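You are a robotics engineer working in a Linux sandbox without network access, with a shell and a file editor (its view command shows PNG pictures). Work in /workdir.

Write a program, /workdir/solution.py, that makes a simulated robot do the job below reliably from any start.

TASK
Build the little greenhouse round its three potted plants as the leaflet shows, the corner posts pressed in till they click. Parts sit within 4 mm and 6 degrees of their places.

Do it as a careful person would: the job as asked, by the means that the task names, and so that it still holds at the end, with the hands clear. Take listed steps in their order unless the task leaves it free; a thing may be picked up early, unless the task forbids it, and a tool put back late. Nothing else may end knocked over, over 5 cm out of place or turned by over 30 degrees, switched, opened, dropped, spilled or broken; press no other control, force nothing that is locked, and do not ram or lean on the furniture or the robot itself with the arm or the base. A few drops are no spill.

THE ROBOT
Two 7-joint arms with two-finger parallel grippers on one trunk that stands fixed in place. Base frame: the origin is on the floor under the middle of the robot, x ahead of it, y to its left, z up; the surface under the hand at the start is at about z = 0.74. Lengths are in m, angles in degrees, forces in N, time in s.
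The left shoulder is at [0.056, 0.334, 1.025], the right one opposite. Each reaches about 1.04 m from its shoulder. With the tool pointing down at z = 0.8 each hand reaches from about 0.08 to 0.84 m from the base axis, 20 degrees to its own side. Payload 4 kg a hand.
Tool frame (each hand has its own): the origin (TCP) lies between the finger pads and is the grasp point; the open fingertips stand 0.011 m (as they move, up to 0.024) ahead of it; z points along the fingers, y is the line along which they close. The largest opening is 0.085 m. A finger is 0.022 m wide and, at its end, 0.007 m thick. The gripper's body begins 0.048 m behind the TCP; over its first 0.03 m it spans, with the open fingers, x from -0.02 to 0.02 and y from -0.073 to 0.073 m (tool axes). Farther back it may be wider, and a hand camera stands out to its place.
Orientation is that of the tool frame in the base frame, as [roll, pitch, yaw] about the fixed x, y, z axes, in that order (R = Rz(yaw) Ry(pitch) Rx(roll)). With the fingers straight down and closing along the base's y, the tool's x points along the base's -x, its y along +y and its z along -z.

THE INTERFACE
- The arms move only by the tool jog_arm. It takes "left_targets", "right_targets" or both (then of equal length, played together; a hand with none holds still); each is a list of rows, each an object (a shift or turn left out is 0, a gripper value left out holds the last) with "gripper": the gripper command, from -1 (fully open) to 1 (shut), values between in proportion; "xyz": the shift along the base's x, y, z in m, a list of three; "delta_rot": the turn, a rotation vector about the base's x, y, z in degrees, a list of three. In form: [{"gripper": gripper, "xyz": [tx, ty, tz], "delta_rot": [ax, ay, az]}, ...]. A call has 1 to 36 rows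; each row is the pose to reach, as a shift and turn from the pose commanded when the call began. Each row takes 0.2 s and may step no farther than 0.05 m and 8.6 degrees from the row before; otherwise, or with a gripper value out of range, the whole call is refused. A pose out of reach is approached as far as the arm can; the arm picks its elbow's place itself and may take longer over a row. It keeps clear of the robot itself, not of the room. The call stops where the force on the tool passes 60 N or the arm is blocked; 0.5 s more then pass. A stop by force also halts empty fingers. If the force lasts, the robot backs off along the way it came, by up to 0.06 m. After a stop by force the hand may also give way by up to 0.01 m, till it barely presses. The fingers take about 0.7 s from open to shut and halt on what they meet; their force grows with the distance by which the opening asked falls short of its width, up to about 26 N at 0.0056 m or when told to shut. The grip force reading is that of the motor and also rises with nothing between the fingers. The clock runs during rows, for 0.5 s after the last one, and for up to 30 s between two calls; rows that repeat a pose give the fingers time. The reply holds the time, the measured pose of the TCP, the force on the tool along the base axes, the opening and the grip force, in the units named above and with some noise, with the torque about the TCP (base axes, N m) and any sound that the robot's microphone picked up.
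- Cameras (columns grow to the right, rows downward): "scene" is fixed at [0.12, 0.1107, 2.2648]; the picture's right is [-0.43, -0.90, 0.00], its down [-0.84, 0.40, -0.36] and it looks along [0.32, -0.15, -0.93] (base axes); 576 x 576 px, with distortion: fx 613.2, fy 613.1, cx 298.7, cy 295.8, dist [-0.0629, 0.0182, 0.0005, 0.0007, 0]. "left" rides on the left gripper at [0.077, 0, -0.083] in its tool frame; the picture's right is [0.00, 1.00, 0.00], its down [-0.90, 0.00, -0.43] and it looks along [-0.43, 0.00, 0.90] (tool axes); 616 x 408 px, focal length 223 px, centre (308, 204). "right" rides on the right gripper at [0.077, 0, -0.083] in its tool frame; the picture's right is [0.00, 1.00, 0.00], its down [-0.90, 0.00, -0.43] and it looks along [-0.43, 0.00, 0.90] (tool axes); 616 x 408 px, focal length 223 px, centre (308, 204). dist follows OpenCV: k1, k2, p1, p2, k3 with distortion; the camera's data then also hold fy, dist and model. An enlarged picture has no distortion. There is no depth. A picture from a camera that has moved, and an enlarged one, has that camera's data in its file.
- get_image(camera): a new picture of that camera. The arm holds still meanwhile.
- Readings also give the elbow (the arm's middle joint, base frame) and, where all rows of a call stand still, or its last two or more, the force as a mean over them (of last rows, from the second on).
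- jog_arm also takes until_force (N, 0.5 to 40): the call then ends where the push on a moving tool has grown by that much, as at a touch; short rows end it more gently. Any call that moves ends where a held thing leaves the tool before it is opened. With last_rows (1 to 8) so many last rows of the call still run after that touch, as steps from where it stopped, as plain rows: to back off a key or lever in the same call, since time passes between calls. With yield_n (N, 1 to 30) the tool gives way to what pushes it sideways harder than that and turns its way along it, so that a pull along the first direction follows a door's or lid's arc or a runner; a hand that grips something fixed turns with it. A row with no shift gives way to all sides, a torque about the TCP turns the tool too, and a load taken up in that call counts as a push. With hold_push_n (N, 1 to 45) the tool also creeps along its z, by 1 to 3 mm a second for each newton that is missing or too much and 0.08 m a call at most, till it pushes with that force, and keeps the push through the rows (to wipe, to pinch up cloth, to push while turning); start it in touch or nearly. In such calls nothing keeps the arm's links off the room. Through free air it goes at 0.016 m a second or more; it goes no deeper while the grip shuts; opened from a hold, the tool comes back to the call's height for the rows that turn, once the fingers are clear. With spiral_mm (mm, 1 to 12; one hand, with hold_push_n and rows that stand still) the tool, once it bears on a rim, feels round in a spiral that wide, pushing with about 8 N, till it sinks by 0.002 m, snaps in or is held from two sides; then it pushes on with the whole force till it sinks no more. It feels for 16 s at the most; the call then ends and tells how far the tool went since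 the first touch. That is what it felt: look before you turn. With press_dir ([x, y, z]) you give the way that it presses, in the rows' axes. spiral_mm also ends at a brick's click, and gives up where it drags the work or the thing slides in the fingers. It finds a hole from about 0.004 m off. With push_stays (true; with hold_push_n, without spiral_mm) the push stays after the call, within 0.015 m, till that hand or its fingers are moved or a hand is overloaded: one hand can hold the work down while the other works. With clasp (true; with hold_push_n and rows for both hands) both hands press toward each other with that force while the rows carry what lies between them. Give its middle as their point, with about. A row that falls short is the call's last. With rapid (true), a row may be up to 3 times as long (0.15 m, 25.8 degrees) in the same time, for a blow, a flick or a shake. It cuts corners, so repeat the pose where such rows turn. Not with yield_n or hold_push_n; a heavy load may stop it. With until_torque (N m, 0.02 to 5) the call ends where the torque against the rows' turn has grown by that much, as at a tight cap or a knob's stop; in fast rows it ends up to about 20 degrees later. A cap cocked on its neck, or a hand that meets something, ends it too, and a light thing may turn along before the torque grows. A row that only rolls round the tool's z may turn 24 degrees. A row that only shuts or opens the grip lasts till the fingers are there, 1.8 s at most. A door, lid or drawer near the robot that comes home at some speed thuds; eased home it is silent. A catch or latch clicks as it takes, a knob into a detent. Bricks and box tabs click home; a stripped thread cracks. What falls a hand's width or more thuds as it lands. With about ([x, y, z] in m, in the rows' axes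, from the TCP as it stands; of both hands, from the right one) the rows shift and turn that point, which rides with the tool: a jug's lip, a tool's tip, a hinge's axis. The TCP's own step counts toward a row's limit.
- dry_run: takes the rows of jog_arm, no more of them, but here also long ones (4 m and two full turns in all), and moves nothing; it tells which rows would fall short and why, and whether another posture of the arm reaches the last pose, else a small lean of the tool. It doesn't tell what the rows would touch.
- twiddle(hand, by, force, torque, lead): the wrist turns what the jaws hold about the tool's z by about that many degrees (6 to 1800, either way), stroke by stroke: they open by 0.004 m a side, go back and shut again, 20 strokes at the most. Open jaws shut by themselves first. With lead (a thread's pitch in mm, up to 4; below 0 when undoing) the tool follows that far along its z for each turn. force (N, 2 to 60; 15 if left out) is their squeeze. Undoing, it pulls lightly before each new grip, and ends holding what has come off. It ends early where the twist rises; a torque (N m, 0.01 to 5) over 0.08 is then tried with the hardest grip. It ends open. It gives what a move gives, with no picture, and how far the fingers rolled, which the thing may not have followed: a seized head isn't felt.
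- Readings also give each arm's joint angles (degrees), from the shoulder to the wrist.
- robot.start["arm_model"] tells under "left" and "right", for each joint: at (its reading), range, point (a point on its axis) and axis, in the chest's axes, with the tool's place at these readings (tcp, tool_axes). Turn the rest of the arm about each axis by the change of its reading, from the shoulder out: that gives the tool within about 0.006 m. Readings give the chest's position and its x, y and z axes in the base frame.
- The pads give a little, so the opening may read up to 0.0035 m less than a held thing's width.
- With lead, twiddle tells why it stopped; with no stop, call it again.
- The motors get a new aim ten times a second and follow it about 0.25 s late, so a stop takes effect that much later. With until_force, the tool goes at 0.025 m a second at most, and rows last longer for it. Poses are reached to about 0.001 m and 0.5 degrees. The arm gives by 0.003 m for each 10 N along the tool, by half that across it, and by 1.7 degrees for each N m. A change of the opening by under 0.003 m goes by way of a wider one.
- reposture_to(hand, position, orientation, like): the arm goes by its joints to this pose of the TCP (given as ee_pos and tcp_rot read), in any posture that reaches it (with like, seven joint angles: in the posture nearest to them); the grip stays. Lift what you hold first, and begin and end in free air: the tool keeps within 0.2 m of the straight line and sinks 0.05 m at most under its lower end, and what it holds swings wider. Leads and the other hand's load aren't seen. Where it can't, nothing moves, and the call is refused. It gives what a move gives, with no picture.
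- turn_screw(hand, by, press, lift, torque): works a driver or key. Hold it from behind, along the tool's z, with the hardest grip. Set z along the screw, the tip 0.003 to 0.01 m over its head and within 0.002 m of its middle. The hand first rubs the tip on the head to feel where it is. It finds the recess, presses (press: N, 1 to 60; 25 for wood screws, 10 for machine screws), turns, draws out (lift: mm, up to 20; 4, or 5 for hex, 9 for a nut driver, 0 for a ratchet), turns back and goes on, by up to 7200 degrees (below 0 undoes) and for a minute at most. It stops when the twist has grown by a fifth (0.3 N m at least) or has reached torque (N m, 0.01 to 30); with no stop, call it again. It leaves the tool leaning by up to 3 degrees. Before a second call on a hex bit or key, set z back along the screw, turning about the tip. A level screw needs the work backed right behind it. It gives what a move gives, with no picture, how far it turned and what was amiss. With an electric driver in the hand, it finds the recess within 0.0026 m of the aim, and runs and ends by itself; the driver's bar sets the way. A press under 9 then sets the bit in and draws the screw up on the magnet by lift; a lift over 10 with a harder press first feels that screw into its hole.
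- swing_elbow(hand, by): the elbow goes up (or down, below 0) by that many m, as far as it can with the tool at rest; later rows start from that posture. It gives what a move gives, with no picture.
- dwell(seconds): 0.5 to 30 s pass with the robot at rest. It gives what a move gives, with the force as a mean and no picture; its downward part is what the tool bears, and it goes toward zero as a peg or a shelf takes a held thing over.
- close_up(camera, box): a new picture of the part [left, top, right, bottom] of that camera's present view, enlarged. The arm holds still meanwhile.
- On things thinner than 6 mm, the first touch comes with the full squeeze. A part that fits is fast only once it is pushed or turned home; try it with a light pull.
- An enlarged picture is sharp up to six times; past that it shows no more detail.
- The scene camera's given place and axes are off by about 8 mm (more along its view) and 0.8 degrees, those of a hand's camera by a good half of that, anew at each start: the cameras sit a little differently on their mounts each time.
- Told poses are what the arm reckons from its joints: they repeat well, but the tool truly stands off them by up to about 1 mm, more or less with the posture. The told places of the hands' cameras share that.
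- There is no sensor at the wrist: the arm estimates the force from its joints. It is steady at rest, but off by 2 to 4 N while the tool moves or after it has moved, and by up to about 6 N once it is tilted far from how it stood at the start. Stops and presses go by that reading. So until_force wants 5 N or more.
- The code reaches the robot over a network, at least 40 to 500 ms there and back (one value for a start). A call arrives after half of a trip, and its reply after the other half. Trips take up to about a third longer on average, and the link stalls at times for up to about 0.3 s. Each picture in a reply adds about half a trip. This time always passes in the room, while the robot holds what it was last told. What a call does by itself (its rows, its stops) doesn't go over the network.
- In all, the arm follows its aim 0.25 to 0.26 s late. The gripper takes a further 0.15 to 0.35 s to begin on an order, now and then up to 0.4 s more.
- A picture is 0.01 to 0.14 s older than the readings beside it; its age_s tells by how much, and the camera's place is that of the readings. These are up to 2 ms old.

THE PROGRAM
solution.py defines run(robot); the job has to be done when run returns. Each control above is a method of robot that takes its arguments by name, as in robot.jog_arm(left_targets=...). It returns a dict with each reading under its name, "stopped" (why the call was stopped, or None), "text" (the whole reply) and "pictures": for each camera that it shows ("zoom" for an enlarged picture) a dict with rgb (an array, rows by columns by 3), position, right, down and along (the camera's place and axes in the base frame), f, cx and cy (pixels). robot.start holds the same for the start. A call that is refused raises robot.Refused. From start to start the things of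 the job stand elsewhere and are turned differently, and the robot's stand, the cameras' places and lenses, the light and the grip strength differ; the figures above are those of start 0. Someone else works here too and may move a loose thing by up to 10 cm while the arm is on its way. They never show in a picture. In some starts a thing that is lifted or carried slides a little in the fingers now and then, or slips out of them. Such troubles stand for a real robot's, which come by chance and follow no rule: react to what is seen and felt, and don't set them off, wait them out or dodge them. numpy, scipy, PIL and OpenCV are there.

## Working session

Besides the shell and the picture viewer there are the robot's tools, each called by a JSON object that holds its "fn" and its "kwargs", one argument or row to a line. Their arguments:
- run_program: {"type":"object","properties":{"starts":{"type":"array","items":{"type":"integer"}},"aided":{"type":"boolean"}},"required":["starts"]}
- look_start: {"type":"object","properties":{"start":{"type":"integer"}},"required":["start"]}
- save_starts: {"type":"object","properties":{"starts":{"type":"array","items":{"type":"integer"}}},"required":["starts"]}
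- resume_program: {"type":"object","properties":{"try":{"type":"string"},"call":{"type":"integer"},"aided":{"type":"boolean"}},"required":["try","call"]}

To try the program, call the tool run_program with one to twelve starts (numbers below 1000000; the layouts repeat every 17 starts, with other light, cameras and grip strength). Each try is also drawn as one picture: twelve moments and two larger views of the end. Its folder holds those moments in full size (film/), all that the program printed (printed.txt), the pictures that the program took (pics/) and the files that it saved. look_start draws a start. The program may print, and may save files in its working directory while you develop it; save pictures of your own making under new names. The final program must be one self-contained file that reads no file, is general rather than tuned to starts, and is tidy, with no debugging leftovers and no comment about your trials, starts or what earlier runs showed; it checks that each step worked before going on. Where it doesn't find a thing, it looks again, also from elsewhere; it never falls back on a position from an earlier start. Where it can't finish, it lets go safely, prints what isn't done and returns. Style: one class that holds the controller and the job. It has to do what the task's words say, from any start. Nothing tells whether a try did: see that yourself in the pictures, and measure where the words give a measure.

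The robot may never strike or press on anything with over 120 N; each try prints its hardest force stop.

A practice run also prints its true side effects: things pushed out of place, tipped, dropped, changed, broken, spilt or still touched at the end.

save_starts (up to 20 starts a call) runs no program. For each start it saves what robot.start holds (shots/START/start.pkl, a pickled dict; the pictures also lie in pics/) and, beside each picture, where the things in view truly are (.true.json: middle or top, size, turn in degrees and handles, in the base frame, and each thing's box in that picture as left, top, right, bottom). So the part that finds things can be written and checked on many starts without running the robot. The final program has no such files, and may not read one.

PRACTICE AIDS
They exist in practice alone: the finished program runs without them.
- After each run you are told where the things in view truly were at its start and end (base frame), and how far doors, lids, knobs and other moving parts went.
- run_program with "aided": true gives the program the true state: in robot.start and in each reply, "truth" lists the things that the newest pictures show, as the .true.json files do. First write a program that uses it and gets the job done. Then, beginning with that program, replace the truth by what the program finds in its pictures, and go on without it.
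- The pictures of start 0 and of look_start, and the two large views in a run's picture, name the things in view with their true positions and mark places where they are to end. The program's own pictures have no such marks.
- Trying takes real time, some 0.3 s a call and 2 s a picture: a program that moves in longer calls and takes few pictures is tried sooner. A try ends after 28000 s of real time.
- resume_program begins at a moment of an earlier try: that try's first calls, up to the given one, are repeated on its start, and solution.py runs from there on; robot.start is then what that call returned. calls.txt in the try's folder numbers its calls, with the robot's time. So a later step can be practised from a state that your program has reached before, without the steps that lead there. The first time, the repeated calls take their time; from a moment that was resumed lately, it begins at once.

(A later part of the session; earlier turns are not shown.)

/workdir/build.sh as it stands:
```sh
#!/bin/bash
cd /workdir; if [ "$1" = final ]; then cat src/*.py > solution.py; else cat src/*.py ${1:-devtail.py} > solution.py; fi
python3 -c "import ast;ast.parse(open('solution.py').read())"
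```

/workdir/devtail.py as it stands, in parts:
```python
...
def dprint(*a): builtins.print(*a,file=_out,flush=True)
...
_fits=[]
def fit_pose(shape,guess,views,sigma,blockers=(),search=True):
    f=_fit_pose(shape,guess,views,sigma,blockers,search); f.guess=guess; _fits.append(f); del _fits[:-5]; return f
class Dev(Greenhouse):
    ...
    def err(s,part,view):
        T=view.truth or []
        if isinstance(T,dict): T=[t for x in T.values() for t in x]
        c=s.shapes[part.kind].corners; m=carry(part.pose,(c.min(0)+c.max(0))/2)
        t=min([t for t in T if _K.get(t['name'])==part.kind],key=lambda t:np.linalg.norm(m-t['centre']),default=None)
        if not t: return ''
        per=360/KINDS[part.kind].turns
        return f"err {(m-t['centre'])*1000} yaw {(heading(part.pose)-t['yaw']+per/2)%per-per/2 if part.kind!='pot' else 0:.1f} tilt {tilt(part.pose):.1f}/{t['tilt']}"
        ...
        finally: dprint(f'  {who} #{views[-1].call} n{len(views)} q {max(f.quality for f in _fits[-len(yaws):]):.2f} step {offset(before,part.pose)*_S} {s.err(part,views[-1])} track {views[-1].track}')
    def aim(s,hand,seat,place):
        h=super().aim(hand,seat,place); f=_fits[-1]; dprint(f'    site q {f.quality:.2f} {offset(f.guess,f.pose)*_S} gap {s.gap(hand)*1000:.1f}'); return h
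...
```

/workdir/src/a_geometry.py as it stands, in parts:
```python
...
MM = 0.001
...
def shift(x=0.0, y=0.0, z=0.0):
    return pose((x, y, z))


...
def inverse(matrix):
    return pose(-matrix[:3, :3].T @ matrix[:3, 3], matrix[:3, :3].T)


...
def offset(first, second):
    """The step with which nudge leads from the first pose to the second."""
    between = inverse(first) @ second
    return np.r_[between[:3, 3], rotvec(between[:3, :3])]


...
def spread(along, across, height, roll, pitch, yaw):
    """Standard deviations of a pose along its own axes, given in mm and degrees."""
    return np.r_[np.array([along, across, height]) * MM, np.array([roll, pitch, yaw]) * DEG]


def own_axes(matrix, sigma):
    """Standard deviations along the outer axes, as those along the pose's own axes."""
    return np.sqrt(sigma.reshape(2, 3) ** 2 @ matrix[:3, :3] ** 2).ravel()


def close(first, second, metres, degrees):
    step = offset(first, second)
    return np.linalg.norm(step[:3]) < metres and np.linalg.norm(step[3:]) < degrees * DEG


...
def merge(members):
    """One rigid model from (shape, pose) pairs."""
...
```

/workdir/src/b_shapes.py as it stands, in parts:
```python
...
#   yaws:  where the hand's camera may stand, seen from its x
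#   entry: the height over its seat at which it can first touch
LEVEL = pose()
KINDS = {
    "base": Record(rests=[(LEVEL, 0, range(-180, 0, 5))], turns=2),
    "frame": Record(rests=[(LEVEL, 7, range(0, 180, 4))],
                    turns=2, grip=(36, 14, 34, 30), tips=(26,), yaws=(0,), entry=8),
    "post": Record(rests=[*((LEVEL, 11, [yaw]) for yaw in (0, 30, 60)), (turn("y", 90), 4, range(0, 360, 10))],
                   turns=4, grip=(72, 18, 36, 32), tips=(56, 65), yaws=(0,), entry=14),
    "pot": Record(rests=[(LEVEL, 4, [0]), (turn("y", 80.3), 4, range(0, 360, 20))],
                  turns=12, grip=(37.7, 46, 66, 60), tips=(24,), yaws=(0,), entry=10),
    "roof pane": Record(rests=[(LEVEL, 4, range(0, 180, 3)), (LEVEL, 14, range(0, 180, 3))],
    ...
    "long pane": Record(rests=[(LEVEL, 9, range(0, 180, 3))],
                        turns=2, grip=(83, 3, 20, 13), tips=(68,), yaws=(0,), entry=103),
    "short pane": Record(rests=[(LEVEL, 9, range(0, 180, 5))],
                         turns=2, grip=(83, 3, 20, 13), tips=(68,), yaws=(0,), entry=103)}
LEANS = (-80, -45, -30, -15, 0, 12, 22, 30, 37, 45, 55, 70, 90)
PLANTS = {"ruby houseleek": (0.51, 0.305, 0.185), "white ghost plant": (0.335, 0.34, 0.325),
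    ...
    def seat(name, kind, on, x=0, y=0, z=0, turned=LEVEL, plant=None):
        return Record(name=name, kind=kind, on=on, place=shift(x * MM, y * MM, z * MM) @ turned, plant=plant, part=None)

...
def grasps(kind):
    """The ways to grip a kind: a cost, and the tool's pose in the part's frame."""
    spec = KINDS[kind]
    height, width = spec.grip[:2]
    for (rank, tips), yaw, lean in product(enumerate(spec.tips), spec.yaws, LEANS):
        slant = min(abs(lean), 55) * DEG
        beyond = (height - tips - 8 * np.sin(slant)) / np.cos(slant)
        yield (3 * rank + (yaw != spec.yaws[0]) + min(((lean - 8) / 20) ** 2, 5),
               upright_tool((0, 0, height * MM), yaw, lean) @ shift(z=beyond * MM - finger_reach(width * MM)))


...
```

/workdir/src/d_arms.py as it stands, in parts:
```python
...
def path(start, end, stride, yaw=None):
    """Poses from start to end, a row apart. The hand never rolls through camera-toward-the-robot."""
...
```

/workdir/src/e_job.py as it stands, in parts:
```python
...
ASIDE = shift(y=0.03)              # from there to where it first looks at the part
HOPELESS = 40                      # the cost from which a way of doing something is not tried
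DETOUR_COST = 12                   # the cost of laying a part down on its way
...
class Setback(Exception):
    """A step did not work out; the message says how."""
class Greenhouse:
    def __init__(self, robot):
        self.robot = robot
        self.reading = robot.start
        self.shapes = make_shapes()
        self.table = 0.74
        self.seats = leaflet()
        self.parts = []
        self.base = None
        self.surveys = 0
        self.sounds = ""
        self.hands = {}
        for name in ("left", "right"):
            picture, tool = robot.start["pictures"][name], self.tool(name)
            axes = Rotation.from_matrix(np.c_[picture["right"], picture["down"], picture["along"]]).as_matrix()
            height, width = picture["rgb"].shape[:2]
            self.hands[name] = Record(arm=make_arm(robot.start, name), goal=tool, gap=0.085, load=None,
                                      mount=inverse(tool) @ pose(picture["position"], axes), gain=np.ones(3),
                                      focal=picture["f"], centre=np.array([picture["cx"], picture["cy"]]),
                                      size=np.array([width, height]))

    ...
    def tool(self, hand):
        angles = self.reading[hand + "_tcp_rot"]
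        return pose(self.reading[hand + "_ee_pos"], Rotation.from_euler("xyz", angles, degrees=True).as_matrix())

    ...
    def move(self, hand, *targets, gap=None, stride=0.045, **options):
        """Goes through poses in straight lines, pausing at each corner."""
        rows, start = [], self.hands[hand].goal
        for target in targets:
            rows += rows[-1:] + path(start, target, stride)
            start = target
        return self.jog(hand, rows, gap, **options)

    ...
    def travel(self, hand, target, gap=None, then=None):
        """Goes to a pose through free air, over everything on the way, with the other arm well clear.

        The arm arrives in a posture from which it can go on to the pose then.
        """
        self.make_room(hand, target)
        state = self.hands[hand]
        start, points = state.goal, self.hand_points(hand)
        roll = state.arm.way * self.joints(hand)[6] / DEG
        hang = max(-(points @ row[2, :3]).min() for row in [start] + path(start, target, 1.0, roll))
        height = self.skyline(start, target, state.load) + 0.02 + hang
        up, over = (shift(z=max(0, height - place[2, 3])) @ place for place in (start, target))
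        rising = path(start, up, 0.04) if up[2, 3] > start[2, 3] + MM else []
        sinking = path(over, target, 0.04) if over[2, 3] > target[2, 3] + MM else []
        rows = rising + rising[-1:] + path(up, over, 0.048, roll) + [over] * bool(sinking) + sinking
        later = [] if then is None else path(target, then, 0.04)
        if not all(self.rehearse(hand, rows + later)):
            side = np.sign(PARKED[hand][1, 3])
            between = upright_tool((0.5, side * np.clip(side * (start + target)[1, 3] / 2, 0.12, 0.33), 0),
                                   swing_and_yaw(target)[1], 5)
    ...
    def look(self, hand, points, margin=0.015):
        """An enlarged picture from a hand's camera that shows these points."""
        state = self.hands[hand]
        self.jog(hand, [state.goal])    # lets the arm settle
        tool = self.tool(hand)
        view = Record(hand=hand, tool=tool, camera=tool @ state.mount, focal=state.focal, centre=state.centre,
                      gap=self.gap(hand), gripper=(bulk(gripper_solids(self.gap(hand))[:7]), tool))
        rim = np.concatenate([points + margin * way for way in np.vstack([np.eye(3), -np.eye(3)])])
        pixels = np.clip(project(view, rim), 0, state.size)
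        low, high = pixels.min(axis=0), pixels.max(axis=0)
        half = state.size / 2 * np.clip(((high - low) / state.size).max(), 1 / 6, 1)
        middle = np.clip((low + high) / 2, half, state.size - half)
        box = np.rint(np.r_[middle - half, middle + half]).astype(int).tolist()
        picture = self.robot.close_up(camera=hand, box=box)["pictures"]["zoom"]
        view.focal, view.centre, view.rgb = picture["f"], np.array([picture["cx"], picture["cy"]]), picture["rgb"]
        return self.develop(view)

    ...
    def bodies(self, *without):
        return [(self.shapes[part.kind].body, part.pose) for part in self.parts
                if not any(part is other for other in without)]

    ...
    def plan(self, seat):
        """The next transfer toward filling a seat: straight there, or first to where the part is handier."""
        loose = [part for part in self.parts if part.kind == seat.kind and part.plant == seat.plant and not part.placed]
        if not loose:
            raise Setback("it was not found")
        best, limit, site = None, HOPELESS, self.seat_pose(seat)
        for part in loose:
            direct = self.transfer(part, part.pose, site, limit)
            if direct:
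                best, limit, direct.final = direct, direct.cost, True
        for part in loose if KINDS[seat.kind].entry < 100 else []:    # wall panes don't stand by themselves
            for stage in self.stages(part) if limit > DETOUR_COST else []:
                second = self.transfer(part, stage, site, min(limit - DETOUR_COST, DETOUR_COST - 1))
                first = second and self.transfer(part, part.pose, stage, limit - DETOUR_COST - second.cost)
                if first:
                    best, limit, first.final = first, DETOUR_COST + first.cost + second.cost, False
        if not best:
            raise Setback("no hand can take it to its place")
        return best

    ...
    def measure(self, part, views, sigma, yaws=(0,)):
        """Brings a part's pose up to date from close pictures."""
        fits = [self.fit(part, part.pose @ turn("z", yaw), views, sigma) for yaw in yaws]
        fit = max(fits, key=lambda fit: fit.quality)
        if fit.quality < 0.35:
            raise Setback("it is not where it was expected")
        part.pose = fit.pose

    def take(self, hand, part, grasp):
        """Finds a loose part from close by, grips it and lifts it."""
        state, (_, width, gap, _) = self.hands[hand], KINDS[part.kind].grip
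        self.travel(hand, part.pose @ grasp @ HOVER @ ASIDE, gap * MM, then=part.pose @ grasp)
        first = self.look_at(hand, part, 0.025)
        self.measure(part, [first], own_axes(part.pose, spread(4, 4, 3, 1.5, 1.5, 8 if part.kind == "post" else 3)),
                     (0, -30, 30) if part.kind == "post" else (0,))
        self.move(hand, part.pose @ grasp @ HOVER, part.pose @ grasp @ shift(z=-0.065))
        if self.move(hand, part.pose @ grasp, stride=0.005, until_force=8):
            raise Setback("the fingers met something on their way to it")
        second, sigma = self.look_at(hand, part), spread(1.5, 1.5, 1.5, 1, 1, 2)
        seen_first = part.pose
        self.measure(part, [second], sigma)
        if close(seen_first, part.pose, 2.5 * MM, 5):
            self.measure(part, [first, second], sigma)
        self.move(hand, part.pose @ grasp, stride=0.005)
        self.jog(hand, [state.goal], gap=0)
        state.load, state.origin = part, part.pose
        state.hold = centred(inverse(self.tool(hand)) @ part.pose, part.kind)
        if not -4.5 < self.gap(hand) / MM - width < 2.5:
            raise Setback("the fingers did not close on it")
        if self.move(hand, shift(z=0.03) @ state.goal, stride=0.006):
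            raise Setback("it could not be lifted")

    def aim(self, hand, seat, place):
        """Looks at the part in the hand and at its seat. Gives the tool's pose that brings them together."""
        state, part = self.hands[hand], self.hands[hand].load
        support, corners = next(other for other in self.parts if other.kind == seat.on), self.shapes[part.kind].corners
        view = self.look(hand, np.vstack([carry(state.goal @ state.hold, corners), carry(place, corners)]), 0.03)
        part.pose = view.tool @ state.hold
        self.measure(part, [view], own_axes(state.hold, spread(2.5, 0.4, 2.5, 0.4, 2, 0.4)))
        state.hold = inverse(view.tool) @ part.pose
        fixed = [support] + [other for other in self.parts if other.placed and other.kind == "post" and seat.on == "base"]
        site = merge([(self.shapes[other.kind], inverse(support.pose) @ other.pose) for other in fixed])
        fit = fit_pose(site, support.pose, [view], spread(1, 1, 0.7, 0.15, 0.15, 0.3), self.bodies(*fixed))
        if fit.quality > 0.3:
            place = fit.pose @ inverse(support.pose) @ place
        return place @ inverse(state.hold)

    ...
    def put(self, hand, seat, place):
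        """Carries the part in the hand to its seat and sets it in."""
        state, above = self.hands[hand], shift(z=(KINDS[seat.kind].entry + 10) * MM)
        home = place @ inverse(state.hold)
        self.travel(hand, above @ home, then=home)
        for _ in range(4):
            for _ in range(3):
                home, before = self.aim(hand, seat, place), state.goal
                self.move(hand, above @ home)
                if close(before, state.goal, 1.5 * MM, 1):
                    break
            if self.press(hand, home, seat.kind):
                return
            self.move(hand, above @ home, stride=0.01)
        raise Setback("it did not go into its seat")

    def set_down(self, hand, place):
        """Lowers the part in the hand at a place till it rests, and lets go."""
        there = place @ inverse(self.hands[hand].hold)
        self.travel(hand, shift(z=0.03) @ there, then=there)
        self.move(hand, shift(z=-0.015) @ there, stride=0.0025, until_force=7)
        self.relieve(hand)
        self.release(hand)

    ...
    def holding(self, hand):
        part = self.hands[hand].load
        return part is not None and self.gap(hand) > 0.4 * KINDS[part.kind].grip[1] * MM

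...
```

View /workdir/v/a.png

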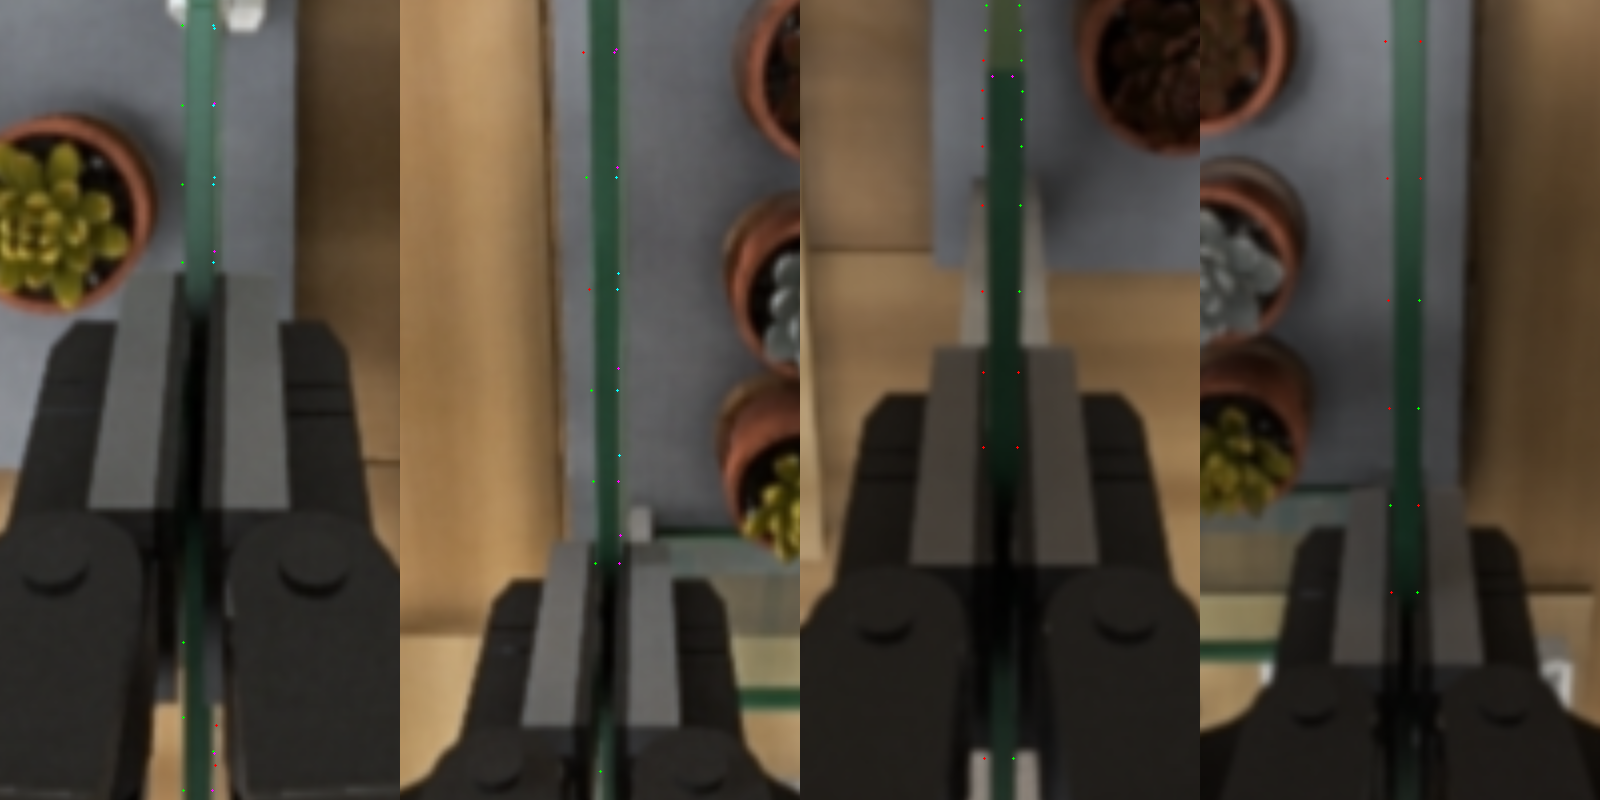

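```bash
cd /workdir && python3 - <<'EOF'
import re
p='src/e_job.py'; s=open(p).read()
def rep(a,b,cnt=1):
    global s
    assert s.count(a)==cnt,(a,s.count(a)); s=s.replace(a,b)
rep('''        tool = self.tool(hand)
        view = Record(hand=hand''','''        tool = state.goal = self.tool(hand)
        view = Record(hand=hand''')
rep('''for row in [start] + path(start, target, 1.0, roll))
''','''for row in [start] + path(start, target, 1.0, roll))
        hang += SLIDE if state.load else 0
''')
rep('''HOPELESS = 40 ''','''SLIDE = 0.02                       # how far a part may slide down in the fingers unnoticed
HOPELESS = 40 ''')
rep('''        if self.move(hand, part.pose @ grasp, stride=0.005, until_force=8):
            raise Setback("the fingers met something on their way to it")
''','''        if self.move(hand, part.pose @ grasp, stride=0.005, until_force=8):
            if not close(state.goal, part.pose @ grasp, 4 * MM, 3):
                raise Setback("the fingers met something on their way to it")
            grasp = inverse(part.pose) @ shift(z=MM) @ state.goal
''')
rep('''    def aim(self, hand, seat, place):
        """Looks at the part in the hand and at its seat. Gives the tool's pose that brings them together."""
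        state, part = self.hands[hand], self.hands[hand].load
''','''    def measure_hold(self, view):
        """Finds how the part lies in the fingers, in which it may have slid down or turned."""
        state, part = self.hands[view.hand], self.hands[view.hand].load
        if not self.holding(view.hand):
            raise Setback("it slipped out of the fingers")
        pivot = shift(z=KINDS[part.kind].grip[0] * MM)
        shape, guess = merge([(self.shapes[part.kind], inverse(pivot))]), view.tool @ state.hold @ pivot
        play = 0.1 if part.kind in WALL_PANES else 1    # seen edge-on, only their slide can be told
        sigma = np.hypot(own_axes(state.hold, spread(1.5 * play, 0.4, 1.5 * play, 0.4, 2 * play, 0.4)),
                         own_axes(guess, spread(0, 0, 2, 0, 0, 0)))
        fits = [fit_pose(shape, shift(z=-slide * MM) @ guess, [view], sigma, self.bodies(part)) for slide in range(0, 30, 5)]
        fit = max(fits, key=lambda fit: fit.quality + 0.12 * (fit is fits[0]))
        if fit.quality < 0.35:
            raise Setback("it has shifted in the fingers")
        part.pose = fit.pose @ inverse(pivot)
        state.hold = inverse(view.tool) @ part.pose

    def aim(self, hand, seat, place):
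        """Looks at the part in the hand and at its seat. Gives the tool's pose that brings them together."""
        state, part = self.hands[hand], self.hands[hand].load
''')
rep('''        part.pose = view.tool @ state.hold
        self.measure(part, [view], own_axes(state.hold, spread(2.5, 0.4, 2.5, 0.4, 2, 0.4)))
        state.hold = inverse(view.tool) @ part.pose
''','''        self.measure_hold(view)
''')
rep('''        self.sounds = ""
        for force in (8, 16, 26) if kind == "post" else (8, 13):
            self.move(hand, shift(z=-(force + 2) * MM) @ home, stride=0.0025, until_force=force)
            short = (self.tool(hand) - home)[2, 3] / MM
            done = "snap" in self.sounds if kind == "post" else short < 2
            if done or short > KINDS[kind].entry - 5:
''','''        self.sounds, entry = "", KINDS[kind].entry
        for force in (8, 16, 26) if kind == "post" else (8, 13):
            self.move(hand, shift(z=-(force + 2 + entry / 8) * MM) @ home, stride=0.0025, until_force=force)
            short = (self.tool(hand) - home)[2, 3] / MM
            done = "snap" in self.sounds if kind == "post" else short < max(3.5, entry / 4)
            if done or short > 0.65 * entry:
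''')
rep('''        state, above = self.hands[hand], shift(z=(KINDS[seat.kind].entry + 10) * MM)
        home = place @ inverse(state.hold)
        self.travel(hand, above @ home, then=home)
        for _ in range(4):
''','''        state, above = self.hands[hand], shift(z=(KINDS[seat.kind].entry + 8) * MM)
        home = place @ inverse(state.hold)
        self.travel(hand, shift(z=SLIDE) @ above @ home, then=home)
        for _ in range(2 if seat.kind in WALL_PANES else 4):
''')
rep('''        self.travel(hand, shift(z=0.03) @ there, then=there)
''','''        self.travel(hand, shift(z=0.02 + SLIDE) @ there, then=there)
''')
rep('''for part in loose if KINDS[seat.kind].entry < 100 else []:    # wall panes don't stand by themselves''','''for part in [] if seat.kind in WALL_PANES else loose:    # these don't stand by themselves''')
open(p,'w').write(s)
p='src/b_shapes.py'; s=open(p).read()
rep('tips=(68,), yaws=(0,), entry=103','tips=(52, 60, 68), yaws=(0,), entry=115',2)
rep('grip=(36, 14, 34, 30), tips=(26,)','grip=(36, 14, 34, 30), tips=(14, 26)')
rep('grip=(37.7, 46, 66, 60), tips=(24,)','grip=(37.7, 46, 66, 60), tips=(14, 24)')
rep('LEANS = (','WALL_PANES = ("long pane", "short pane")\nLEANS = (')
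rep('yield (3 * rank + (yaw != spec.yaws[0]) + min(((lean - 8) / 20) ** 2, 5),','yield (2 * rank + (yaw != spec.yaws[0]) + min(((lean - 15) / 20) ** 2, 5),')
rep('the height over its seat at which it can first touch','the height over its seat from which it may touch')
open(p,'w').write(s)
p='devtail.py'; s=open(p).read()
rep('''    def aim(s,hand''','''    def measure_hold(s,view):
        st=s.hands[view.hand]; part=st.load; before=view.tool@st.hold
        s.robot.cases.append(dict(who='aim',kind=part.kind,guess=before,sigma=None,yaws=None,calls=[view.call],others=[(p.kind,p.pose,p.placed) for p in s.parts if p is not part],mounts={h:(x.mount,x.gain) for h,x in s.hands.items()}))
        part.pose=before
        try: super().measure_hold(view)
        finally: dprint(f'  aim #{view.call} n1 q {max(f.quality for f in _fits[-6:]):.2f} step {offset(before,part.pose)*_S} {s.err(part,view)} track {view.track} qs',[round(f.quality*100) for f in _fits[-6:]])
    def aim(s,hand''')
rep('del _fits[:-5]','del _fits[:-8]')
open(p,'w').write(s)
EOF
./build.sh; time python3 t9.py
```

```text
0 [ 0.675 -0.015] 4s far wall pane L8(45) y-90>-90 t45>45;
1 [ 0.625 -0.015] 4s potted white ghost plant R7(45) y86>90 t35>45; near roof pane L6(45) y-33>-25 t45>26;
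2 [ 0.575 -0.015] 3s 
3 [0.625 0.085] 3s 
4 [ 0.625 -0.015] 3s 
5 [0.575 0.085] 3s 
6 [0.625 0.085] 3s 
7 [ 0.625 -0.015] 3s 
8 [ 0.675 -0.015] 3s far wall pane L8(45) y-90>-90 t45>45;
9 [ 0.625 -0.015] 3s 
10 [0.625 0.085] 10s potted ruby houseleek R15(70) y-88>90 t10>70; ridge cap L10(12) y-72>-90 t49>12;
11 [0.575 0.085] 7s potted ruby houseleek R14(70) y-97>-30 t11>70;
12 [ 0.675 -0.015] 37s potted golden sedum R8(90) y-99>-54 t10>10 STAGE [ 0.509 -0.091  0.757]; potted golden sedum R7(45) y-54>60 t35>45; far wall pane L8(45) y-90>-90 t45>45;
13 [0.575 0.035] 3s 
14 [0.625 0.135] 3s 
15 [0.675 0.085] 3s 
16 [0.675 0.085] 3s roof frame R9(37) y86>90 t37>37;
real	1m1.590s
user	1m39.411s
sys	0m0.223s
```

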